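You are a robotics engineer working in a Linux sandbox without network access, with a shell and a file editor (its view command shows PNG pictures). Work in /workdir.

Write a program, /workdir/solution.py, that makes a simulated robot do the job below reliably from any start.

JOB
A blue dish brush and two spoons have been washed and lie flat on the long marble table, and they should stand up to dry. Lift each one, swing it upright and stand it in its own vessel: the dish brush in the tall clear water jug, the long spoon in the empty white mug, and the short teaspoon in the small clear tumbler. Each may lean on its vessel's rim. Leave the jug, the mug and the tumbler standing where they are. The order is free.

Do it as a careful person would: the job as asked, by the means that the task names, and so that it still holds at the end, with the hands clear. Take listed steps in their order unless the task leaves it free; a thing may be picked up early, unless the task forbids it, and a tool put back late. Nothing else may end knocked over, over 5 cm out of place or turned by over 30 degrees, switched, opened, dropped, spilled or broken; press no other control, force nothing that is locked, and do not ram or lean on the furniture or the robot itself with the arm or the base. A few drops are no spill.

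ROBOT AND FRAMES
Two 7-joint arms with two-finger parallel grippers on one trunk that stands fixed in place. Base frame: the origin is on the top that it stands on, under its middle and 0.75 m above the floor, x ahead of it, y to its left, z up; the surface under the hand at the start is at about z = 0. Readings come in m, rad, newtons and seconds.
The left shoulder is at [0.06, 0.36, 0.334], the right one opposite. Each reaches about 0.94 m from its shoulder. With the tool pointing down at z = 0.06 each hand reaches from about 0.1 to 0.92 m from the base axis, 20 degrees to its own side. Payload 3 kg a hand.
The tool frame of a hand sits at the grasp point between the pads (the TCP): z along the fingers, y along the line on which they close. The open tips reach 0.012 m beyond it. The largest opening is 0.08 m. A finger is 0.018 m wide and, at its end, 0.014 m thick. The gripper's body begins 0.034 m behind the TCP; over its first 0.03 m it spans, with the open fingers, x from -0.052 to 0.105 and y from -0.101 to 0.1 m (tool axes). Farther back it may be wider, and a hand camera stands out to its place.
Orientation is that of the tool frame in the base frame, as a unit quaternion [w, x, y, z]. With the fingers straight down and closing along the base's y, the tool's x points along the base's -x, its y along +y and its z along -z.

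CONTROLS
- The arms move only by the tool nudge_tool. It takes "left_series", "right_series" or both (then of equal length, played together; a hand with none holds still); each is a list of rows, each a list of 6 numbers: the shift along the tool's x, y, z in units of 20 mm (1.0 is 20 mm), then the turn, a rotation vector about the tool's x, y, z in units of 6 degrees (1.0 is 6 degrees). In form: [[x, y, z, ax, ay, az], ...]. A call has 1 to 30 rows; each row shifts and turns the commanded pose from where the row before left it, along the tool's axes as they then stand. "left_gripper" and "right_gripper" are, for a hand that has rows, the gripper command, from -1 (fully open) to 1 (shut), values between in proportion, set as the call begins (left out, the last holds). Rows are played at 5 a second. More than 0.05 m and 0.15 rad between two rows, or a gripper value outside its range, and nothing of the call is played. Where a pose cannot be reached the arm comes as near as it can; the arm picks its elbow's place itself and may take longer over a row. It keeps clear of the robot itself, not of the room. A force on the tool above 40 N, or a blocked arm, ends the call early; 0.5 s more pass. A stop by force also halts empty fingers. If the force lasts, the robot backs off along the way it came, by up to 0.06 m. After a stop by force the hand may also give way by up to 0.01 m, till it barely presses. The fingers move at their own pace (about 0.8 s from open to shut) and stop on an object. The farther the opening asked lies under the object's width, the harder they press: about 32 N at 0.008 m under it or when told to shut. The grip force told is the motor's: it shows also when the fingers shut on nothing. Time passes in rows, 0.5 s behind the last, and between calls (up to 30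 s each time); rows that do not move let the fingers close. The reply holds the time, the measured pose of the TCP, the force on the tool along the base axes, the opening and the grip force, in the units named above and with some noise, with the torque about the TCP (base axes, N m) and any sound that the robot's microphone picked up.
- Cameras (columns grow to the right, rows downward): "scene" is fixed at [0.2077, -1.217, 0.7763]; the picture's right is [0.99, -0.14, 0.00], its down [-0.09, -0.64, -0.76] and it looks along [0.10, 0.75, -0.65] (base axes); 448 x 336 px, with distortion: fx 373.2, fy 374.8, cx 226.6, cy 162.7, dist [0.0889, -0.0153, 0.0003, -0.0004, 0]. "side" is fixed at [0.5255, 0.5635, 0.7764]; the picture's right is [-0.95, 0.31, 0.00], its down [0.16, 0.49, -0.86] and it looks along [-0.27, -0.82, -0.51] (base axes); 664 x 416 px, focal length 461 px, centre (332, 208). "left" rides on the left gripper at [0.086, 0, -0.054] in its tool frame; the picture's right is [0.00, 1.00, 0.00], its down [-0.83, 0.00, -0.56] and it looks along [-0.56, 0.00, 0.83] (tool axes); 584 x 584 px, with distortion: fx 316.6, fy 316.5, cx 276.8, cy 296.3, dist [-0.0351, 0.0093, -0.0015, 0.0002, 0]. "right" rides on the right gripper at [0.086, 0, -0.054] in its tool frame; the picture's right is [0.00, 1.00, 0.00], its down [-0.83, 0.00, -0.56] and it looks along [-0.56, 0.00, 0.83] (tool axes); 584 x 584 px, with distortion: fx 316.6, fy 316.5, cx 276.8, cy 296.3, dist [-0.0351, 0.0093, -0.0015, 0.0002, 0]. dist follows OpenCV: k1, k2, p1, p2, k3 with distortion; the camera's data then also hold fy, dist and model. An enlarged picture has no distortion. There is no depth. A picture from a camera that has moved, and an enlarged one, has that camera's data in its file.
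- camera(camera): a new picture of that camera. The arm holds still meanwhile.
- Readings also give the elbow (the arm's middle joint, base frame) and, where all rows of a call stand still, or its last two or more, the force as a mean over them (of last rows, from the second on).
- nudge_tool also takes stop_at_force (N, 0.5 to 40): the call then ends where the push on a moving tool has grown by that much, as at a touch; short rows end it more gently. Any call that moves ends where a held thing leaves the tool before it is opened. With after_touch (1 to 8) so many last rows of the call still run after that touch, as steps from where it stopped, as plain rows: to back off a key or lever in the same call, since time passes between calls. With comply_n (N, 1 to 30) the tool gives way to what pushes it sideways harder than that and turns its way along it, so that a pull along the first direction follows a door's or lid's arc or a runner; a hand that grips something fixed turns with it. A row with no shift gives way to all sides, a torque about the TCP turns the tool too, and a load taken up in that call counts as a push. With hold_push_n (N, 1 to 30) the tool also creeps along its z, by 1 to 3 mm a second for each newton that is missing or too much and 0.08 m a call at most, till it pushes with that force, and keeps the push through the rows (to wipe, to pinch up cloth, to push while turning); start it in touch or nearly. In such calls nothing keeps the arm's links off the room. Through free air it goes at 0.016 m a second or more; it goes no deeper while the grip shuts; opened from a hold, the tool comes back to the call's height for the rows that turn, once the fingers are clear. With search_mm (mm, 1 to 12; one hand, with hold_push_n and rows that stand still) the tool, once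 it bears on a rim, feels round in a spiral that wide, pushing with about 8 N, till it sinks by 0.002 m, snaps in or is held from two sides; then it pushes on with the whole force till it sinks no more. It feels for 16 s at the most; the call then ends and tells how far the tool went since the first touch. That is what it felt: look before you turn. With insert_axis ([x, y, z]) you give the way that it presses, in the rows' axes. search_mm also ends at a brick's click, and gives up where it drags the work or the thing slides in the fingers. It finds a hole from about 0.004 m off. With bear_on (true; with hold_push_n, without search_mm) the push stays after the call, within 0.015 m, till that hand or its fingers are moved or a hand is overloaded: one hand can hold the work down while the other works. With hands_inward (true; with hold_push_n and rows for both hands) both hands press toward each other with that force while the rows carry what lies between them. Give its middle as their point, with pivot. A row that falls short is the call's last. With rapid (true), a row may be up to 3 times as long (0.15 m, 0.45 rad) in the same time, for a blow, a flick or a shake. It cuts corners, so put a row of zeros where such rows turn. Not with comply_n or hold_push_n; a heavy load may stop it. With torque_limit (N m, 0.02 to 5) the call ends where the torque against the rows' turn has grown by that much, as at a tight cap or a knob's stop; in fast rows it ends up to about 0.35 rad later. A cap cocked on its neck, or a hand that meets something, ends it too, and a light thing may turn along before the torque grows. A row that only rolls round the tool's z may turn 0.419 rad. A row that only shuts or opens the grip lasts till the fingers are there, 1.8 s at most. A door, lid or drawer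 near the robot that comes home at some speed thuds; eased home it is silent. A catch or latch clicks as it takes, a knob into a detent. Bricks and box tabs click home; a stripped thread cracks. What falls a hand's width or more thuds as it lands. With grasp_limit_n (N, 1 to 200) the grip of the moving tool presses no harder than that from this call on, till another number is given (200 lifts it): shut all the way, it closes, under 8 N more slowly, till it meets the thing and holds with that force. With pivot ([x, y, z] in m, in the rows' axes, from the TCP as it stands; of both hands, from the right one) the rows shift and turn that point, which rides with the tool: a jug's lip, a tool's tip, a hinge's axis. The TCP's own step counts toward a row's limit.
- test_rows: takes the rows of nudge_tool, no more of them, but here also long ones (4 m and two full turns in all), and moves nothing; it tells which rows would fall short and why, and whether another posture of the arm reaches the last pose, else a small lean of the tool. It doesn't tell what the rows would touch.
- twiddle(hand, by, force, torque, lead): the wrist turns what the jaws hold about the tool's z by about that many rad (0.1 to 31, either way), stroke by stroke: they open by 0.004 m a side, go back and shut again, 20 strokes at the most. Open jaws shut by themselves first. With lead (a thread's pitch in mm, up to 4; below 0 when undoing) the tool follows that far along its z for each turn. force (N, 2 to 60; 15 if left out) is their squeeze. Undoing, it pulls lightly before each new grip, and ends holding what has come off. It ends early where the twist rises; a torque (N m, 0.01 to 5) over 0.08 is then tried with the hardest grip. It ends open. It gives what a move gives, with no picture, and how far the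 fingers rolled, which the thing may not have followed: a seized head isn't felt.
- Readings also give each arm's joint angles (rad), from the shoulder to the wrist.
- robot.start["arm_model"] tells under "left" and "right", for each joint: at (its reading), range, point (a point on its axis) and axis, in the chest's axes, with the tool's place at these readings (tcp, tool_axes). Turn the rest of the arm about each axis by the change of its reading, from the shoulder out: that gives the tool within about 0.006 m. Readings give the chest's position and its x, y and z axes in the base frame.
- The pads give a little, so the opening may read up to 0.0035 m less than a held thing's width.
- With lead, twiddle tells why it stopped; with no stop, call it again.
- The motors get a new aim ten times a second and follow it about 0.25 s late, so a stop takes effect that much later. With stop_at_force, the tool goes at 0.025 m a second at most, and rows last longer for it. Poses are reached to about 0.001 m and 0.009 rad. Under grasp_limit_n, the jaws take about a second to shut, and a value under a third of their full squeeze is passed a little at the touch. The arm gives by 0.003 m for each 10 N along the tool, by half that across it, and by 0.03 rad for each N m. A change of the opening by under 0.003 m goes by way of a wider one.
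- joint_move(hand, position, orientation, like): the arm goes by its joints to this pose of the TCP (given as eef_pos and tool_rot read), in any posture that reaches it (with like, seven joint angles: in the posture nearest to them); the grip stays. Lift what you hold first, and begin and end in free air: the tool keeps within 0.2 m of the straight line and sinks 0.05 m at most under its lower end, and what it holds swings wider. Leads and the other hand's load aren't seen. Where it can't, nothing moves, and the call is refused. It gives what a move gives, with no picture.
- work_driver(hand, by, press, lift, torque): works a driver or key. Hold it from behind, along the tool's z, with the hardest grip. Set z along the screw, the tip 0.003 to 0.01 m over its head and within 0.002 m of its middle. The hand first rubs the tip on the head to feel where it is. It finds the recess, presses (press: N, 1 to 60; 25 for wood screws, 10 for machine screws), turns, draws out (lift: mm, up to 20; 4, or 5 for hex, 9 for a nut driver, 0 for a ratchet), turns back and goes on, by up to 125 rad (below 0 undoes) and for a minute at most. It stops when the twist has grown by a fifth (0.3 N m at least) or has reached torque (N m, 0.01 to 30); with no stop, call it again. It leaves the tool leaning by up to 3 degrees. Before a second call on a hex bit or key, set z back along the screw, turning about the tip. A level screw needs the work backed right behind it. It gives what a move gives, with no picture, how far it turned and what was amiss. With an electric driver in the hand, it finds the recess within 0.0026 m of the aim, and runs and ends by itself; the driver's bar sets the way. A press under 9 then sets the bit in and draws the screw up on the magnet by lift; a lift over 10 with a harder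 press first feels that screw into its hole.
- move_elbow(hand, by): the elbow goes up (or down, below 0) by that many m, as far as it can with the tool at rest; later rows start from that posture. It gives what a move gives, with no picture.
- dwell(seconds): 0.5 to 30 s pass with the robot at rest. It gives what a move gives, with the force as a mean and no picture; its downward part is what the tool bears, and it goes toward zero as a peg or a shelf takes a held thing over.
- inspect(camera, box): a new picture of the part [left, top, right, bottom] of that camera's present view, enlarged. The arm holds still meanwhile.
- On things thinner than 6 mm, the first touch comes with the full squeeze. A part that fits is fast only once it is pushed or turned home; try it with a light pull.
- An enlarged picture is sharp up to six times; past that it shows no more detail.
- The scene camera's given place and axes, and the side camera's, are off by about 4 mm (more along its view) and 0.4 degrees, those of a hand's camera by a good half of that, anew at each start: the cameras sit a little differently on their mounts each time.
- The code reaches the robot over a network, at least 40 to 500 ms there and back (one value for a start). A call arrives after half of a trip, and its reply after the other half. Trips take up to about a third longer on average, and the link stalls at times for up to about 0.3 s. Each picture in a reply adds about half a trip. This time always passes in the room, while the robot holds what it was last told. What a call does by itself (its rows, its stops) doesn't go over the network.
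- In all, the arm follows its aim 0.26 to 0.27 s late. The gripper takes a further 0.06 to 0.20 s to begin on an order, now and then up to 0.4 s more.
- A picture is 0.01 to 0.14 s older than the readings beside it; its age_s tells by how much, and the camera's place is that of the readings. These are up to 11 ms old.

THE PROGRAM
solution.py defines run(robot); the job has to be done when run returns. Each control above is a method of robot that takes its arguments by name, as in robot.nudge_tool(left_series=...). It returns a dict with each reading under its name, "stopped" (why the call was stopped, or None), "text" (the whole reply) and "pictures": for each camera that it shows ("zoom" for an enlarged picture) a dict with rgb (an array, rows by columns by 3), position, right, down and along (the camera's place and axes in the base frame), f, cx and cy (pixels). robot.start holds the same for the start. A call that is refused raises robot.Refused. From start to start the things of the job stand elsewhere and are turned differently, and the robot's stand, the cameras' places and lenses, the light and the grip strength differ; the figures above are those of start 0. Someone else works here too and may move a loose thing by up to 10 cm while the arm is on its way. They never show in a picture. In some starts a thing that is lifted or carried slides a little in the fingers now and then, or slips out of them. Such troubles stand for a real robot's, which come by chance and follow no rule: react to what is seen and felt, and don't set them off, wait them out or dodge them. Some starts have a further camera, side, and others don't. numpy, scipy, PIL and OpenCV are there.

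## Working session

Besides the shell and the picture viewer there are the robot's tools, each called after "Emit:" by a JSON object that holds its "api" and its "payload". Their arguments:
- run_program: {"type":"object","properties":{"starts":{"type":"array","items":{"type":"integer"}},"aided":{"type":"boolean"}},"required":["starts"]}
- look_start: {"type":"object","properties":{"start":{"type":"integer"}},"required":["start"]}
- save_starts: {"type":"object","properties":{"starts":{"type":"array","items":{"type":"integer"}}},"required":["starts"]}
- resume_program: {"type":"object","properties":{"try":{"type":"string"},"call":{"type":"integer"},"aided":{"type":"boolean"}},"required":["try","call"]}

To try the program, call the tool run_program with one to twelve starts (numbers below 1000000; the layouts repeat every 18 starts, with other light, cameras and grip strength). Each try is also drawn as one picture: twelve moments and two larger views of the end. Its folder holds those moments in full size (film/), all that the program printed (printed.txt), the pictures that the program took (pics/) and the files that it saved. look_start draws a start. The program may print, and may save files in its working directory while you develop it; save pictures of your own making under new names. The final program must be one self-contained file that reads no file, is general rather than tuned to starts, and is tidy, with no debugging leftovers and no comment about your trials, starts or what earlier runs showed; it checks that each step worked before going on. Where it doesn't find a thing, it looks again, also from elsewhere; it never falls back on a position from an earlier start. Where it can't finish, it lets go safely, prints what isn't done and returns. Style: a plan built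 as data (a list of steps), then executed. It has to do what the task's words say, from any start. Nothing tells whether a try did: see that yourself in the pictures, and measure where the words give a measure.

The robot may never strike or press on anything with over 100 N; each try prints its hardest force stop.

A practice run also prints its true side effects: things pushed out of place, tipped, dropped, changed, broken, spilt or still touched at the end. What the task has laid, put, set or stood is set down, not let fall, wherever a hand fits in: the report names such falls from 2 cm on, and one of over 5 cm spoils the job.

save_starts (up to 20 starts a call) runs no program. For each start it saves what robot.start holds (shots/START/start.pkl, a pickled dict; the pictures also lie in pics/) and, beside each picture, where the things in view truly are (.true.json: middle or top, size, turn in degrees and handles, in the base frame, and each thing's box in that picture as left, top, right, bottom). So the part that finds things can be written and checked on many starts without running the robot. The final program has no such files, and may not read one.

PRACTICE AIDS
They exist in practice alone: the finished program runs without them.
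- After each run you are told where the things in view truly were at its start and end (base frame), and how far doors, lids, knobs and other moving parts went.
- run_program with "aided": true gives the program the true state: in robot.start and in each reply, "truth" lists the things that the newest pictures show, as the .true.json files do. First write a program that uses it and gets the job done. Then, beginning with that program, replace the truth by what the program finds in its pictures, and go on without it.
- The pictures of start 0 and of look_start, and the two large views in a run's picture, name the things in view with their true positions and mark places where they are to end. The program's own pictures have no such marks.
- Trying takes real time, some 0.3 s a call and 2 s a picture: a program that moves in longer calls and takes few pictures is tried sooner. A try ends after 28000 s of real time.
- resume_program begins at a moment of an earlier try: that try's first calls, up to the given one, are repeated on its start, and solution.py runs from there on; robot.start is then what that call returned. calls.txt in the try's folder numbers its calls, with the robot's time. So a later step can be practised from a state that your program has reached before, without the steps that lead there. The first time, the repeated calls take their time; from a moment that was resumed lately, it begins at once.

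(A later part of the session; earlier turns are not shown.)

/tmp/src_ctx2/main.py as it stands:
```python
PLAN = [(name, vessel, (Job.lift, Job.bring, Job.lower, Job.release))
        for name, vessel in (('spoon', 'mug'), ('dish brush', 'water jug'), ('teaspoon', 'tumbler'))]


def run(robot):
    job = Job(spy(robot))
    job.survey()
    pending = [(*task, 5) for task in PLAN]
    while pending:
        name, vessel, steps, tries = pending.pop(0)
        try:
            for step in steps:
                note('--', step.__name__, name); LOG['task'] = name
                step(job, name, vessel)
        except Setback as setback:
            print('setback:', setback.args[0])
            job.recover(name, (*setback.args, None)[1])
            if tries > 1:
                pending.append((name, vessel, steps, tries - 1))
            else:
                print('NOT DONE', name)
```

```bash
cd /workdir && cat src/job.py
```

```text
# ---------------------------------------------------------------- the job
FOLDED = np.array([0, -0.7, 0, 2.25, 0, 1.55, 0])
EMPTY, ON_EDGE = 0.0005, 0.0032  # openings under which the fingers hold nothing, or a spoon by its thin side
BRINK = 0.13  # nothing is lifted nearer to the table's edge than this
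Pick = namedtuple('Pick', 'cost arm grasp way')
Goal = namedtuple('Goal', 'cost spot skims')
Shift = namedtuple('Shift', 'cost pick way spot skims')


class Scene:
    """What is known of the things, and the ways that it leaves the arms."""

    def __init__(self, rig):
        self.rig, self.table, self.clutter = rig, None, []
        self.spots, self.stood, self.failed = {}, set(), {arm: [] for arm in OTHER}
        self.arms, self.parks, self.arm, self.held, self.eyes = [], {}, None, None, []

    def solids(self, without):
        """All that is in the way. A vessel that is yet to be found may be anywhere."""
        found = [solid for name, spot in self.spots.items() if name not in without for solid in solids_of(name, spot)]
        anywhere = [block(self.table.place([0.18, 0]), vessel.top + 0.03, 0, Table.HALF - [0.18, 0]) for name, vessel in VESSELS.items() if name not in self.spots]
        return found + anywhere + self.clutter + [stood_solid(name, self.spots[HOMES[name]].centre) for name in sorted(self.stood)]

    def find(self, name, sights, without, last=None, refuted=()):
        """The best match of a thing on the open table, or close to where it last was."""
        others = [(other, spot) for other, spot in self.spots.items() if other != name and other not in without]
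        taken = self.clutter + [block(spot.centre, 1, VESSELS[other].outer) if other in VESSELS else solids_of(other, spot)[0]
                                for other, spot in [*others, *product([name], refuted)]]

        def free(points):
            return np.min([block_distance(points, solid) for solid in taken] + [self.table.inset(points) + 0.04], 0) > 0.004

        bounds = self.table.place(np.array([-Table.HALF, [Table.HALF[0], Table.OPEN]])) if last is None else last.centre + [[-0.03], [0.03]]
        return find(name, sights, bounds.min(0)[:2], bounds.max(0)[:2], free, self.rig.rng, last)

    def space(self, arm, without=(), width=None, load=None):
        other = self.rig.q(OTHER[arm]) if arm == self.arm else self.parks[OTHER[arm]]
        return Space(arm, self.rig.q(arm), other, self.table, self.solids(without), width or self.rig.width(arm), load, self.failed[arm])

    def choose_parks(self):
        """Ranks the arms by their nearness to the work, and finds each a posture out of the way."""
        work = self.table.place([0, -0.25])
        self.arms = sorted(OTHER, key=lambda arm: np.linalg.norm(SHOULDER * MIRROR[arm] - work))
        for self.arm in self.arms:
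            q = FOLDED + np.outer(np.linspace(-2.6, 2.6, 27), np.eye(7)[0])
            places = ball_places(self.arm, q, BALLS[BALLS[:, 0] >= 2])[..., :2]
            away = np.min([np.linalg.norm(places - point[:2], axis=-1) for point in (work, 0 * UP)], (0, 2)) - 0.02 * np.abs(q[:, 0]) + 1
            self.parks[self.arm] = q[np.argmax(np.where(self.space(self.arm).gap(q, TRAVEL) > 0, away, 0))]

    def picks(self, arm, name, grasps, height, most):
        """Ways for an arm to come down on a utensil with one of these grasps, best first."""
        space = self.space(arm, [name], UTENSILS[name].opening)
        options = descents(space, name, self.spots[name], grasps, height)
        return [Pick(way.cost, arm, options[way.index][2], way) for way in clear_ways(space, options, CLOSE, most=most)]

    def inset(self, name, spot):
        return self.table.inset(spot.centre + np.outer([-0.35, 0.35], length_of(name) * heading(spot.yaw))).min()

    def lifting_pick(self, able, name):
        picks = (pick for arm, grasps in able.items() for pick in self.picks(arm, name, grasps, lift_height(name), 18))
        return next((pick for pick in picks if pick.cost < 10), None)

    def placing(self, arm, name, seat, reached=None):
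        """The best way for an arm to stand a utensil in its vessel, with its stance, or None; on from a pose of it that the hand has reached."""
        vessel, centre, space = VESSELS[HOMES[name]], self.spots[HOMES[name]].centre, self.space(arm, [name], UTENSILS[name].opening)
        options = [(placing_path(seat_hold(name, seat), vessel, stance, centre), cost, stance) for stance, cost in stances(name, vessel, centre, self.table.bounds)]
        if reached is None:
            ways = clear_ways(space, options, CLOSE)
        else:
            aim = self.rig.aim[arm]
            options = [([aim, *path[1:]], cost + 30 * apart(aim, path[reached]), stance) for path, cost, stance in options if apart(aim, path[reached]) < 0.04]
            ways = clear_ways(space, options, CLOSE / 2, space.q)
        return (ways[0], options[ways[0].index][2]) if ways else None

    def able_grips(self, name):
        """The arms and the places on its handle by which a utensil can be stood in its vessel."""
        return ((arm, back) for arm in self.arms for back in UTENSILS[name].grips
                if self.placing(arm, name, seat_of(name, lifting_grasps(name)[0]._replace(back=back))))

    def able_grasps(self, name):
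        grips = list(self.able_grips(name))
        return {arm: [grasp for grasp in lifting_grasps(name) if (arm, grasp.back) in grips] for arm, _ in grips}

    def bars(self, name):
        """Whether this utensil, once it stands, would leave no way to the vessel of another."""
        others = [other for other in HOMES if other != name and other not in self.stood and any(self.able_grips(other))]
        self.stood.add(name)
        barred = not all(any(self.able_grips(other)) for other in others)
        self.stood.remove(name)
        return barred

    def clearance(self, name, moves, turns):
        """For moves of a lying utensil: its gap to all else along the way, and the room for a hand over it at the end."""
        here, share, along = self.spots[name], np.linspace(0, 1, 13)[:, None, None], sections(name, 7)[0][:, :1]
        points = (here.centre + share * moves)[:, :, None] + along * heading(here.yaw + share[..., 0] * turns)[:, :, None]
        clear = np.min([block_distance(points, solid) for solid in self.solids([name, self.held])] + [self.table.inset(points) + 0.01]
                       + [rod_distance(points, *MAST[3][:2]) - MAST[3][2]], (0, 3))
        hand = points[-1] + 0.09 * UP
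        return clear, np.min([foot_distance(hand) - 0.015, *(rod_distance(hand, a, b) - radius for a, b, radius in MAST[2:])], (0, 2))

    def free_spots(self, able, name):
        """Clear spots round a utensil; those where one of these arms could lift it are the cheapest."""
        here = self.spots[name]
        moves = np.vstack([0 * UP] + [ring(far, 12 if far < 0.15 else 20) for far in (0.04, 0.08, 0.12, 0.17, 0.23, 0.31)])
        moves, turns = np.repeat(moves, 15, 0), np.tile(np.radians(np.arange(-175, 176, 25)), len(moves))
        clear, room = self.clearance(name, moves, turns)
        usable = np.flatnonzero((clear[-1] > 0.03) & (room > -0.01))
        costs = 8 * np.linalg.norm(moves, axis=1) + 0.7 * np.abs(turns) + 40 * np.clip(0.06 - np.minimum(clear[-1], room + 0.02), 0, 0.1)
        skims = clear.min(0) >= np.minimum(clear[0] - 0.002, 0.028)
        goals = [Goal(costs[i] + 3 * (not skims[i]), here._replace(centre=here.centre + moves[i], yaw=here.yaw + turns[i]), skims[i]) for i in usable]
        costs = np.array([goal.cost for goal in goals])
        totals = np.full(len(goals), np.inf)
        for arm, grasps in able.items():
            paths = [plumb_path(name, grasps[0], goal.spot, lift_height(name)) for goal in goals]
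            for way in clear_ways(self.space(arm, [name], UTENSILS[name].opening), list(zip(paths, costs + 2 * self.arms.index(arm))), 0.012, most=80):
                totals[way.index] = min(totals[way.index], way.cost)
        brink = np.array([np.interp(self.inset(name, goal.spot), [0, BRINK, BRINK + 0.01, BRINK + 0.06], [16, 6, 1, 0]) for goal in goals])
        places = np.c_[8 * moves, 0.7 * heading(turns)][usable]
        onward = (2 * cross_distance(places, places) + totals - costs + brink).min(1, initial=20)
        totals = np.where(np.isfinite(totals), totals, 25 + 0.5 * costs + onward) + brink
        return [goals[i]._replace(cost=totals[i]) for i in np.argsort(totals)[:150]]

    def layings(self, arm, name, grasp, goals, height):
        """Ways for an arm that holds a utensil in this grasp to lay it at one of these goals."""
        options = [(plumb_path(name, grasp, goal.spot, height), goal.cost) for goal in goals]
        return clear_ways(self.space(arm, [name], UTENSILS[name].opening), options, CLOSE, most=1)

    def shifting(self, able, name):
        """A pick anywhere on a utensil, and a way to take it to a better spot: skimming the table if it can be."""
        picks = [pick._replace(cost=pick.cost + 2 * rank) for rank, arm in enumerate(self.arms)
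                 for pick in self.picks(arm, name, shifting_grasps(name), HOVER, 120)]
        kinds = {}
        for pick in sorted(picks, key=lambda pick: pick.cost):
            kinds.setdefault((pick.arm, *np.round(pick.way.first / 1.2), round(pick.grasp.tilt * 2), round(pick.grasp.back / 0.04)), pick)
        goals = [goal for goal in self.free_spots(able, name) if apart(lying(goal.spot), lying(self.spots[name])) > 0.008]
        near, options = [goal for goal in goals if goal.skims], []
        for pick in list(kinds.values())[:25] if goals else []:
            if any(shift.cost < pick.cost + goals[0].cost + 1 for shift in options):
                break
            skims = [(skim_path(pick.way.poses[-1], grasp_hold(name, settled(pick.grasp)), goal.spot), goal.cost) for goal in near]
            ways = clear_ways(self.space(pick.arm, [name], UTENSILS[name].opening), skims, CLOSE, pick.way.last, 1)
            options += [Shift(pick.cost + way.cost, pick, way, near[way.index].spot, True) for way in ways]
            if 0.38 < pick.grasp.back / length_of(name) < 0.5 and abs(pick.grasp.skew) < 0.3:
                ways = self.layings(pick.arm, name, pick.grasp, goals, 1.5 * HOVER)
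                options += [Shift(pick.cost + way.cost + 6, pick, way, goals[way.index].spot, False) for way in ways]
        return min(options, key=lambda shift: shift.cost, default=None)

    def pulls(self, name):
        """Straight moves that take a utensil toward the open without touching other things, with their costs; best first."""
        moves = np.vstack([0 * UP] + [ring(far, 16) for far in (0.04, 0.08, 0.12, 0.16)])
        clear, room = self.clearance(name, moves, np.zeros(len(moves)))
        costs = 40 * (np.clip(0.08 - clear[-1], 0, 1) + np.clip(0.1 - room, 0, 1)) + 10 * np.linalg.norm(moves, axis=1)
        useful = (clear.min(0) > np.minimum(clear[0] - 0.003, 0.022)) & (room > min(room[0] + 0.01, 0)) & moves.any(1)
        return [(moves[i], costs[i]) for i in np.argsort(costs) if useful[i]]

    def dragging(self, name):
        """A way and an arm that draw a utensil toward the open with one fingertip, or None."""
        options, pulls = [], self.pulls(name)
        for arm in self.arms:
            space = self.space(arm, [name], WIDE_OPEN)
            poses = pressings(space, name, self.spots[name], self.rig.rng)
            groups = ([(drag_path(pose, move), cost) for pose in poses for move, cost in pulls[first:first + 5]] for first in range(0, len(pulls), 5))
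            options += [(way, arm) for way in next(filter(None, (clear_ways(space, drags, CLOSE) for drags in groups)), [])]
        return min(options, key=lambda option: option[0].cost, default=None)

    def seen_from(self, q, cells, reach):
        """How well the working hand's camera sees each cell of the table in each posture."""
        axes, origins = link_frames(self.arm, q)
        eye = origins[:, 7] + axes[:, 7] @ CAMERA_PLACE
        ray = cells - eye[:, None]
        local, far = ray @ (axes[:, 7] @ CAMERA_AXES), np.linalg.norm(ray, axis=-1)
        across, down = local[..., 0] / np.maximum(local[..., 2], 1e-3), local[..., 1] / np.maximum(local[..., 2], 1e-3)
        inside = (np.abs(across) < 0.78) & (down > -0.8) & (down < 0.2) & ((np.abs(across) > 0.2) | (self.held is None))
        arms = [np.c_[ball_places(OTHER[self.arm], self.rig.q(OTHER[self.arm]), BALLS)[0], BALLS[:, 4]], BASES]
        arms += [np.r_[spot.centre + 0.045 * UP, 0.048] for name, spot in self.spots.items() if name == 'mug']
        own = BALLS[BALLS[:, 0] <= 4]
        for k, places in enumerate(ball_places(self.arm, q, own)):
            balls = np.vstack(arms + [np.c_[places, own[:, 4]]])
            offset = balls[:, :3] - eye[k]
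            along = np.clip(unit(ray[k]) @ offset.T, 0, far[k][:, None])
            inside[k] &= (dot(offset, offset) - 2 * along * (unit(ray[k]) @ offset.T) + along ** 2 > balls[:, 3] ** 2).all(1)
        return inside * well_seen(ray, reach)

    def lookout(self, space, cells, need, reach):
        """The posture from which the hand camera sees most of the cells that need a look."""
        rng, count = self.rig.rng, 500
        target = cells[rng.choice(len(cells), count, p=need / need.sum())]
        eye = target + np.c_[rng.normal(0, 0.09, (count, 2)), rng.uniform(0.42 * reach, min(0.9 * reach, 0.5), count)]
        rot, pos = camera_pose(eye, target + np.c_[rng.normal(0, 0.06, (count, 2)), np.zeros(count)], heading(rng.uniform(0, 2 * np.pi, count)))
        q = postures(self.arm, rot, pos, ROLLS).reshape(count, -1, 7)
        effort = np.where(slack(q) > 0.2, np.linalg.norm(q - space.q, axis=-1), np.inf)
        q, effort = q[np.arange(count), effort.argmin(1)], effort.min(1)
        effort += sum(5 * np.exp(-np.linalg.norm(eye - earlier, axis=1) / 0.06) for earlier in self.eyes[-5:])
        keep = np.argsort(effort)[:min(250, np.isfinite(effort).sum())]
        keep = keep[space.gap(q[keep], TRAVEL) > 0]
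        if not len(keep):
            raise Setback('there is no place to look from')
        best = keep[np.argmax((self.seen_from(q[keep], cells, reach) @ need + 0.01) / (1 + 0.12 * effort[keep]))]
        self.eyes.append(eye[best])
        return q[best]


class Job:
    """The steps of the job. Each checks what it did, and raises a Setback if that is not as planned."""

    def __init__(self, robot):
        self.rig = Rig(robot)
        self.scene = Scene(self.rig)
        self.seat = self.pick = self.stance = None
        self.retreat, self.doubted, self.done = [], {*UTENSILS, *VESSELS}, set()
        self.put_off, self.rolled = Counter(), Counter()

    # ------------------------------------------------------------ moving
    @property
    def arm(self):
        return self.scene.arm

    @property
    def held(self):
        return self.scene.held

    def space(self):
        return self.scene.space(self.arm, [self.held], load=load_of(self.held, self.seat) if self.held else None)
< truncated lines 224-337 >
...a thing in these pictures or in further ones, and makes sure of it from close by; tells whether it did."""
        refuted = []
        for turn in range(rounds):
            if turn or not sights:
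                sights.append(self.look_further(sights, 0.8 * VESSELS[name].top if name in VESSELS else 0, near))
            guess = self.scene.find(name, sights[-16:], self.doubted, refuted=refuted)
            note('guess', name, guess.quality, guess.view, error(name, guess.spot))
            if guess.quality > 0.62:
                sights.append(self.look_at(points_of(name, guess.spot), (0.52, 0.38)[turn % 2]))
                found = self.scene.find(name, sights[-1:], self.doubted, guess.spot)
                note('close', name, found.quality, found.view, error(name, found.spot))
                if found.quality > max(0.55, 1.55 - guess.quality) and found.view > 0.3 and same_spot(name, guess.spot, found.spot, 0.012, sights[-1:]):
                    self.scene.spots[name] = found.spot
                    self.doubted.discard(name)
                    return True
                if guess.quality < 0.75:
                    refuted.append(guess.spot)
        return False

    def look_twice(self):
        """Two pictures from side by side, the left one first. The hand steps to where it has more room."""
        (rot, pos), space, first = self.rig.aim[self.arm], self.space(), self.look()
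        places = pos + np.outer([0.018, -0.018], rot[:, 1])
        side = np.argmin([space.crowding(follow(self.arm, space.q[None], rot[None], place[None])) for place in places])
        self.move([(rot, places[side])], 0.01, stop_at_force=5)
        return [first, self.look()][::1 - 2 * side]

    def stands(self, name, places):
        """Whether a utensil is seen to stand out of its vessel, from where the hand is or from so many other places."""
        vessel, spot = HOMES[name], self.scene.spots[HOMES[name]]
        for place in range(places + 1):
            if place:
                self.travel(self.scene.lookout(self.space(), np.vstack([points_of(vessel, spot) + high * UP for high in (0, 0.05)]), np.ones(24), 0.45))
            area = standing(name, self.look_twice(), spot, self.scene.table.bounds)
            note('stands', name, round(area * 1e6))
            if area > 0.00012:
                return True
        return False

    def search(self, name):
        """Looks for a thing anew, first round where it last was. A utensil that got lost over its vessel may stand in it."""
        scene = self.scene
        if name in scene.stood and self.stands(name, 2):
            self.done.add(name)
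            del scene.spots[name]
            raise Setback(f'the {name} stands already')
        if not self.locate(name, [], 6, scene.spots[name].centre if name in scene.spots else None):
            raise NoRoom(f'the {name} is not to be found')
        scene.stood.discard(name)

    def recheck(self, name, sight, tolerance):
        """A thing has to be where it was; tells the small move from where it was thought to be."""
        old = new = self.scene.spots[name]
        if name in VESSELS or match(name, [sight], old, self.rig.rng, 1).view > 0.3:
            quality, view, new = self.scene.find(name, [sight], self.doubted, old)
            note('recheck', name, quality, view, error(name, new))
            if quality < 0.38 or view < 0.2 or not same_spot(name, old, new, tolerance, [sight]):
                self.doubted.add(name)
                raise Setback(f'the {name} is not where it was')
        self.scene.spots[name] = new if name in UTENSILS else old._replace(centre=new.centre)
        return compose(lying(new), inverse(lying(old)))

    def measure_seat(self, sights):
        seat, quality = seat_seen(self.held, sights, self.rig.width(self.arm), self.seat, self.rig.rng)
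        note('seat', self.held, len(sights), quality, np.r_[1000 * seat.back, np.degrees(seat[1:4])].round(), seat_error(self.held, seat, self.rig.pose(self.arm)))
        if quality < 0.35:
            raise Setback(f'the {self.held} is not seen in the hand')
        self.seat = seat

    # ------------------------------------------------------------ handling
    def follow_up(self, way, onward=()):
        self.scene.failed[self.arm].append(way.first)
        self.travel(way.first)
        if not self.rig.reaches(self.arm, [*way.poses, *onward]):
            raise Setback(f'the {self.arm} hand cannot follow its way')

    def approach(self, arm, way, opening, onward=()):
        """Takes the opened hand to the start of a way that it can follow. Till a grip succeeds, the posture counts as a poor one."""
        self.use(arm)
        self.rig.grip(arm, opening)
        self.follow_up(way, onward)

    def take(self, name, pick, onward=()):
        """Goes down to a lying utensil and grips it."""
        poses = pick.way.poses
        self.approach(pick.arm, pick.way, UTENSILS[name].opening, onward)
        if apart(poses[0], poses[2]) > 0.02:
            self.recheck(name, self.look(), 0.02)
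            self.retreat = poses[:1]
            self.move(poses[1:3])
        change = self.recheck(name, self.look(), 0.015)
        poses = [compose(change, pose) for pose in poses]
        self.retreat = poses[-2::-1]
        self.move(poses[2:5], 0.005, stop_at_force=4)
        touch = self.feel_down(poses[-1], 0.003, 0)
        self.doubted.add(name)
        if touch is not None and touch > 0.0025:
            raise Setback(f'the fingers came down on something beside the {name}')
        self.recheck(name, self.look(), 0.012)
        self.rig.grip(self.arm, 0)
        note('width', self.rig.width(self.arm), touch)
        if self.rig.width(self.arm) < EMPTY:
            raise Setback(f'the fingers shut beside the {name}')
        self.scene.failed[self.arm].pop()
        self.doubted.discard(name)
        self.scene.held, self.seat = name, seat_of(name, pick.grasp)
        self.seat = self.seat._replace(roll=self.seat.roll + self.scene.spots[name].lie)

    def lay(self, way, spot, slope=0.0):
        """Lays the held utensil at a spot; where it slopes, its low end first."""
        name, rest = self.held, way.poses[-1]
        self.travel(way.first)
        reach = length_of(name) - self.seat.back
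        arc = [reach * (np.sin(angle) * UP + (1 - np.cos(angle)) * heading(spot.yaw)) for angle in np.linspace(slope, 0, 5)]
        self.rig.slide(self.arm, [shifted(rest, by + 0.002 * UP) for by in [arc[0] + 0.03 * UP, *arc]], 0.005, stop_at_force=8)
        self.scene.spots[name], self.retreat = spot, way.poses[-2::-1]
        self.let_go(UTENSILS[name].opening)

    def drag(self, name, way, arm):
        """Sets a fingertip on a utensil that cannot be gripped where it lies, and draws it out."""
        note('drag', arm, name, way.cost, way.poses[3][1], way.poses[3][0][:, 2], way.poses[-2][1] - way.poses[3][1])
        self.approach(arm, way, WIDE_OPEN)
        rot, pos = self.recheck(name, self.look(), 0.015)
        tip = way.poses[3][1] + lowest_tips(way.poses[3][0][None])[0]
        _, near, above, press, _, end, clear = (shifted(pose, pos + rot @ tip - tip) for pose in way.poses)
        self.retreat = [near, clear]
        self.move([near, above], 0.01)
        touch = self.feel_down(press, 0.002, 0.015)
        note('touch', touch)
        self.doubted.add(name)
        if touch is None:
            raise Setback(f'the fingertip did not come down on the {name}')
        self.retreat = None
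        self.move([shifted(pose, (touch - 0.001) * UP) for pose in (press, end)], 0.005, stop_at_force=15)
        spot = self.scene.spots[name]
        self.scene.spots[name], self.retreat = spot._replace(centre=spot.centre + end[1] - press[1]), [clear]
        self.back_off()

    def shift(self, name, shift):
        """Grips a utensil and lays it at a better spot."""
        note('shift', shift.pick.arm, name, shift.pick.grasp, 'skim' if shift.skims else 'HIGH', shift.spot, shift.cost)
        path = shift.way.poses
        self.take(name, shift.pick, path[1:-3:2] if shift.skims else [])
        if shift.skims:
            self.retreat = None
            self.move([shifted(self.rig.aim[self.arm], SKIM * UP), *path[1:-3]], 0.012)
            self.rig.slide(self.arm, [shifted(path[-3], 0.0015 * UP)], 0.002, stop_at_force=3)
            self.scene.spots[name], self.retreat = shift.spot, path[-2:]
            self.let_go(UTENSILS[name].opening)
        else:
            self.back_off()
            self.lay(shift.way, shift.spot)
        self.recheck(name, self.look(), 0.03)

    def make_room(self, name, vessel):
        """Finds a way to grip a utensil near its handle's end, moving it first to where there is one."""
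        for turn in range(6):
            for thing in [thing for thing in (*VESSELS, name) if thing in self.doubted]:
                self.search(thing)
            if not turn and self.put_off[name] < 4 and self.scene.bars(name):
                self.put_off[name] += 1
                raise NoRoom(f'the {name} would stand in the way of another')
            able = self.scene.able_grasps(name)
            if not able:
                raise NoRoom(f'neither hand can get over the {vessel}')
            self.pick = self.scene.lifting_pick(able, name)
            if self.pick and self.scene.inset(name, self.scene.spots[name]) > BRINK:
                return
            shift = self.scene.shifting(able, name)
            if self.pick and not (shift and shift.skims and self.scene.inset(name, shift.spot) > self.scene.inset(name, self.scene.spots[name]) + 0.02):
                return
            if shift and shift.cost > 24 and not self.put_off[name]:
                self.put_off[name] += 1
                raise NoRoom(f'the {name} is better left till there is more room')
            if shift and shift.pick.cost < 12:
                self.shift(name, shift)
            elif drag := self.scene.dragging(name):
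                self.drag(name, *drag)
            else:
                break
        raise NoRoom(f'there is no room to lift the {name}')

    def lift(self, name, vessel):
        """Grips a utensil near its handle's end and raises it."""
        note('lift', self.pick.arm, name, self.pick.grasp, self.pick.cost)
        self.take(name, self.pick)
        if self.rig.width(self.arm) < ON_EDGE and self.rolled[name] < 3:
            self.rolled[name] += 1
            raise Setback(f'the {name} rolled onto its edge')
        self.back_off()
        self.look(at_load=True)

    def path(self, vessel):
        return placing_path(seat_hold(self.held, self.seat), VESSELS[vessel], self.stance, self.scene.spots[vessel].centre)

    def line_up(self, reached):
        """Chooses the stance anew for what was last seen; tells whether the hand can go on from the pose that it has reached."""
        found = self.scene.placing(self.arm, self.held, self.seat, reached)
        if found:
            self.stance = found[1]
        return found and self.rig.reaches(self.arm, found[0].poses[1:])

    def bring(self, name, vessel):
        """Carries the held utensil to its vessel and swings it upright over the rim, making sure of both."""
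        for _ in range(4):
            for thing in sorted(self.doubted & VESSELS.keys()):
                self.search(thing)
            found = self.scene.placing(self.arm, name, self.seat)
            if not found:
                raise Setback(f'there is no room for the hand over the {vessel}')
            note('place', found[0].cost)
            self.scene.failed[self.arm].append(found[0].first)
            self.travel(found[0].first)
            sight = self.look(at_load=True)
            self.recheck(vessel, sight, 0.03)
            if self.line_up(0):
                self.move(self.path(vessel)[1:2])
                self.look(at_load=True, earlier=[sight])
                if self.line_up(1):
                    return
        raise Setback(f'the {name} cannot be brought in line with the {vessel}')

    def lower(self, name, vessel):
        """Lets the held utensil down onto the vessel's floor."""
        _, over, inside, floor, *_ = self.path(vessel)
        self.move([over])
        self.retreat = [over]
        if self.feel_down(inside, 0, 0) is not None:
            raise Setback(f'the {name} met something at the rim of the {vessel}')
        self.recheck(vessel, self.look(), 0.015)
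        touch = self.feel_down(floor, 0.01, 0.015)
        note('floor', touch)
        self.check()
        if touch is None:
            raise Setback(f'the {name} did not meet the floor of the {vessel}')
        self.seat = self.seat._replace(back=self.seat.back - touch - 0.001)

    def release(self, name, vessel):
        """Leans the utensil toward the rim and leaves it there."""
        *_, floor, leaning, half, clear = self.path(vessel)
        self.move([floor])
        self.rig.slide(self.arm, [leaning], 0.005, stop_at_force=3)
        self.retreat = [half, clear]
        self.lose(name)
        self.let_go(UTENSILS[name].opening)
        if not self.stands(name, 0):
            raise Setback(f'the {name} is not seen in the {vessel}')
        del self.scene.spots[name]
        self.done.add(name)

    def put_down(self):
        """Lays the held utensil on a free part of the table."""
        name, (back, pitch, *_) = self.held, self.seat
        side = 1 if pitch > -np.pi / 4 else -1
        grasp = Grasp(0, back, min(np.pi / 2 - side * pitch, np.pi / 4), side, 0.0)
        goals = self.scene.free_spots(self.scene.able_grasps(name), name)
        ways = self.scene.layings(self.arm, name, grasp, goals, 1.5 * HOVER if balanced(name, back) else lift_height(name))
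        if not ways:
            raise Setback(f'there is no room to put the {name} down')
        self.lay(ways[0], goals[ways[0].index].spot, np.pi / 2 - grasp.tilt - side * pitch)
        self.doubted.add(name)

    def recover(self, keep):
        """Gets the hand clear after a setback; what it holds is kept if it is this thing, or else put down."""
        if self.held and self.rig.pose(self.arm)[1][2] > HOVER and (self.retreat is not None):
            self.rig.grip(self.arm, 0)
            self.back_off()
            if self.held != keep or balanced(self.held, self.seat.back):
                self.put_down()
        else:
            if self.held:
                self.doubted.add(self.held)
            self.let_go(max(self.rig.width(self.arm), min(self.rig.width(self.arm) + 0.024, UTENSILS['dish brush'].opening)))

    def finish(self):
        """Folds the working arm away."""
        self.travel(self.scene.parks[self.arm])

    def abandon(self):
        """Lets what is still held down to where it touches, and opens the hand."""
        self.rig.slide(self.arm, [shifted(self.rig.aim[self.arm], -self.rig.aim[self.arm][1] * UP)], 0.005, stop_at_force=4)
        self.retreat = None
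        self.let_go(UTENSILS[self.held].opening)
```

```bash
cd /workdir && sed -n 220,342p src/job.py; cat src/main.py src/dev.py
```

```text
        return self.scene.held

    def space(self):
        return self.scene.space(self.arm, [self.held], load=load_of(self.held, self.seat) if self.held else None)

    def use(self, arm):
        """Makes this the working arm, with the other one folded away."""
        self.scene.arm = OTHER[arm]
        if np.abs(self.rig.q(self.arm) - self.scene.parks[self.arm]).max() > 0.2:
            self.travel(self.scene.parks[self.arm])
        self.scene.arm = arm

    def travel(self, q):
        self.rig.travel(self.space(), q, self.check)

    def move(self, poses, step=0.02, **options):
        self.check(self.rig.slide(self.arm, poses, step, **options))

    def lose(self, name):
        """The held utensil is taken to be under the hand, and in its vessel if that is near, till it is seen."""
        scene, home = self.scene, self.scene.spots[HOMES[name]].centre
        scene.held, scene.spots[name] = None, Spot(self.rig.pose(self.arm)[1] * [1, 1, 0], scene.spots[name].yaw)
        if np.linalg.norm(scene.spots[name].centre - home) < 0.12:
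            scene.stood.add(name)
        self.doubted.add(name)

    def check(self, stopped=None):
        """What was held has to be in the hand still, and a move has to have come to its end."""
        if self.held and (self.rig.width(self.arm) < EMPTY or 'left the tool' in (self.rig.state['stopped'] or '')):
            name = self.held
            self.lose(name)
            raise Setback(f'the {name} slipped out of the fingers')
        if stopped:
            raise Setback(f'the {self.arm} hand did not get through: {stopped}')

    def feel_down(self, pose, early, late):
        """Lowers the tool to this pose and on till it touches; tells how far above the pose that was, or None."""
        before = np.inf
        for high, step in ((early, 0.005), (-late, 0.0015)):
            while self.rig.slide(self.arm, [shifted(pose, high * UP)], step, stop_at_force=3):
                self.check()
                height = self.rig.pose(self.arm)[1][2] - pose[1][2]
                if abs(height) < 0.0015 or height > before - 0.0015:
                    return height
                before = height
        return None

    def back_off(self):
        """Takes the hand back along its way in, from where it now is; straight up if there is none."""
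        poses, self.retreat = self.retreat, []
        height = self.rig.aim[self.arm][1][2]
        poses = [shifted(self.rig.aim[self.arm], HOVER * UP)] if poses is None else [pose for pose in poses if pose[1][2] > height]
        if poses:
            self.move(poses, 0.015)

    def let_go(self, opening):
        self.scene.held = None
        self.rig.grip(self.arm, opening)
        self.back_off()

    # ------------------------------------------------------------ looking
    def look(self, at_load=False, earlier=()):
        """A picture from the working hand. A vessel that it should show, and does not, is doubted from now on."""
        sight = Sight(self.rig.picture(self.arm), self.arm, self.rig.state)
        if at_load:
            self.measure_seat([*earlier, sight])
        if self.held:
            rot, pos = compose(sight.hand, seated(self.held, self.seat))
            sight.hide(edges_at(sight, self.held, rot[None], pos[None])[0][0])
        for name in sorted(VESSELS.keys() - self.doubted):
            found = match(name, [sight], self.scene.spots[name], self.rig.rng, 4)
            if found.view > 0.9 and found.quality < 0.25:
                note('doubt', name, found.quality, found.view)
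                self.doubted.add(name)
        return sight

    def go_and_look(self, cells, need, reach=0.8):
        """Takes the hand camera to where it sees most of the cells that need a look; to another such place if it cannot get there."""
        for left in (2, 1, 0):
            held = self.held
            try:
                self.travel(self.scene.lookout(self.space(), cells, need, reach))
                return self.look()
            except Setback:
                if held != self.held or not left:
                    raise

    def look_at(self, points, reach):
        return self.go_and_look(points, np.ones(len(points)), 0.65 if self.held else reach)

    def look_further(self, sights, height, near=None):
        """A picture of what these have not shown of the table at this height; first of the open part, or of that near a place."""
        cells = self.scene.table.cells(0.045)
        need = np.interp(self.scene.table.local(cells)[:, 1], [0.1, 0.35], [1, 0.1])
        if near is not None:
            need *= 0.02 + np.exp(-np.linalg.norm(cells - near, axis=1) ** 2 / 0.03)
        cells = cells + height * UP
        for sight in sights:
            need *= 1 - 0.7 * sight.sample(sight.shown, cells) * well_seen(cells - sight.eye, 0.8)
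        return self.go_and_look(cells, need)

    def survey(self):
        """Finds the table, what stands in the way, and the things of the job."""
        scene, sights = self.scene, []
        fixed = [Sight(picture, camera, self.rig.start) for camera, picture in self.rig.start['pictures'].items()]
        scene.table = find_table(fixed)
        scene.choose_parks()
        self.use(scene.arms[0])
        for _ in range(7):
            sights.append(self.look_further(sights, 0))
        scene.table = find_table(fixed + sights)
        scene.clutter = [*find_boxes(fixed + sights, scene.table), block(scene.table.place([0.16, Table.OPEN + 0.22]), 0.27, 0, (0.22, 0.22))]
        note('table', scene.table.centre, [np.r_[scene.table.local(b[:3]), b[4:7]] for b in scene.clutter[:-1]])
        for name in [*VESSELS, *UTENSILS]:
            self.locate(name, sights, 4)

    def locate(self, name, sights, rounds, near=None):
        """Finds a thing in these pictures or in further ones, and makes sure of it from close by; tells whether it did."""
        refuted = []
        for turn in range(rounds):
            if turn or not sights:
                sights.append(self.look_further(sights, 0.8 * VESSELS[name].top if name in VESSELS else 0, near))
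            guess = self.scene.find(name, sights[-16:], self.doubted, refuted=refuted)
# ---------------------------------------------------------------- the plan
FETCH, STAND = (Job.make_room, Job.lift), (Job.bring, Job.lower, Job.release)
PLAN = [(name, vessel, FETCH + STAND) for name, vessel in HOMES.items()]


def attempt(step, *arguments, times=1):
    """Tries a step up to so many times; tells what went wrong the last time, or None once it works."""
    for left in reversed(range(times)):
        try:
            return step(*arguments)
        except Setback as setback:
            note('SETBACK', setback)
            if not left:
                return setback


def work_through(job):
    """Carries out the plan. A task that is set back starts anew, or waits for the others; tells the last trouble of each."""
    tries, waiting, troubles = dict.fromkeys(HOMES, 12), set(), {}
    while pending := [task for task in PLAN if task[0] not in job.done and tries[task[0]] > 0]:
        if all(task[0] in waiting for task in pending):
            tries.update({name: tries[name] - 2 for name in waiting})
            waiting.clear()
        name, vessel, steps = next(task for task in pending if task[0] not in waiting)
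        LOG['task'] = name  # dev
        if time.time() - LOG['t0'] > 2700: break  # dev
        tries[name] -= 1
        setbacks = (attempt(step, job, name, vessel) for step in steps if not (job.held and step in FETCH))
        troubles[name] = next(filter(None, setbacks), None)
        if troubles[name]:
            attempt(job.recover, name if tries[name] % 2 and tries[name] > 0 else None, times=3)
        if name in job.done:
            waiting.clear()
        elif not job.held and (isinstance(troubles[name], NoRoom) or tries[name] % 4 == 0):
            waiting.add(name)
        if job.held and tries[name] <= 0:
            attempt(job.abandon)
    return troubles


def run(robot):
    robot = spy(robot)  # dev
    job = Job(robot)
    unseen = attempt(job.survey, times=3)
    troubles = dict.fromkeys(HOMES, unseen) if unseen else work_through(job)
    attempt(job.finish, times=2)
    for name, vessel, _ in PLAN:
        print(f'The {name} stands in the {vessel}.' if name in job.done else f'Not done: the {name} is not in the {vessel}, as {troubles.get(name)}.')
import time, json, pickle, resource
np.set_printoptions(precision=3, suppress=True, linewidth=200)
LOG = {'t0': time.time(), 'n': 0, 'truth': {}}
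def note(*a):
    a = [tuple(round(float(v), 3) for v in x) if type(x).__name__ == 'Grasp' else round(float(x), 3) if isinstance(x, float) else x for x in a]
    print('[%d/%d %ds %dM]' % (LOG['n'], LOG.get('pic', 0), time.time() - LOG['t0'], resource.getrusage(0).ru_maxrss / 1024), *a, flush=True, file=None if LOG.get('loud') else open('notes.txt', 'a'))
def remember(reply):
    for t in reply.get('truth', []):
        if t['name'] == 'mug' and 'mug' in LOG['truth'] and np.linalg.norm(np.subtract(t['centre'], LOG['truth']['mug']['centre'])) > 0.17: continue
        if t['name'] in UTENSILS or t['name'] in VESSELS: LOG['truth'][t['name']] = t
def error(name, spot):
    t = LOG['truth'].get(name)
    if spot is None: return None
    if not t: return 'at %.3f %.3f %.0f lie %.1f' % (*spot.centre[:2], np.degrees(spot.yaw), spot.lie)
    a = np.radians(t['yaw']); e = (spot.centre - np.array(t['centre']) + heading(a) * {'water jug': 0.025, 'mug': 0.017}.get(name, 0)) @ turned(UP, a) * 1000
    return 'e %.0f %.0f' % (e[0], e[1]) + ('' if name in ('mug', 'tumbler') else ' %.0f' % ((np.degrees(spot.yaw - a) + 180) % 360 - 180)) + (' lie %.0f/%.0f' % (np.degrees(spot.lie), t['tilt']) if spot.lie or t['tilt'] > 30 else '')
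def seat_error(name, seat, pose):
    t = LOG['truth'].get(name)
    if not t: return ''
    R, p = compose(pose, seated(name, seat)); cz = {'spoon': 0.009, 'teaspoon': 0.007, 'dish brush': 0.02}[name]
    return 'e %.0f %.0f %.0f' % tuple((p + R @ [0, 0, cz] - t['centre']) @ R * 1000)
def keep(camera, picture, state):
    import inspect
    A = LOG.setdefault('all', [])
    A.append(dict(n=LOG['n'], camera=camera, why=[f.function for f in inspect.stack()[3:9]], task=LOG.get('task'), picture={k: v for k, v in picture.items() if k != 'rgb'}, state={k: v for k, v in state.items() if k not in ('pictures', 'truth', 'text', 'arm_model')}, truth=dict(LOG['truth'])))
    cv2.imwrite('s%03d.png' % (len(A) - 1), np.asarray(picture['rgb'])[..., ::-1]); pickle.dump(A, open('sights.pkl', 'wb'))
class spy:
    def __init__(s, robot):
        s.r, s.start, s.Refused, s.f = robot, robot.start, robot.Refused, open('log.jsonl', 'w'); remember(s.start); s.last = s.start
        for c, p in s.start['pictures'].items(): keep(c, p, s.start)
    def __getattr__(s, k):
        def call(**kw):
            try: r = getattr(s.r, k)(**kw)
            except s.Refused as e:
                note('REFUSED', k, e); s.f.write(json.dumps({'n': LOG['n'], 'call': k, 'kw': kw, 'refused': str(e)}) + '\n'); raise
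            LOG['n'] += 1; remember(r)
            if k == 'camera': keep(kw['camera'], r['pictures'][kw['camera']], s.last); LOG['pic'] = len(LOG['all']) - 1
            elif 'left_eef_pos' in r: s.last = r
            s.f.write(json.dumps({'n': LOG['n'], 'call': k, 'kw': kw, 'reply': {a: b for a, b in r.items() if a not in ('pictures',) and (a != 'text' or k == 'test_rows')}}, default=str) + '\n'); s.f.flush()
            if k == 'test_rows' and 'fall short' in r['text']: note('TEST', r['text'][:200])
            if r.get('stopped') and 'as much as was asked' not in r['stopped']: note('STOP', k, r['stopped'][:200])
            return r
        return call
```

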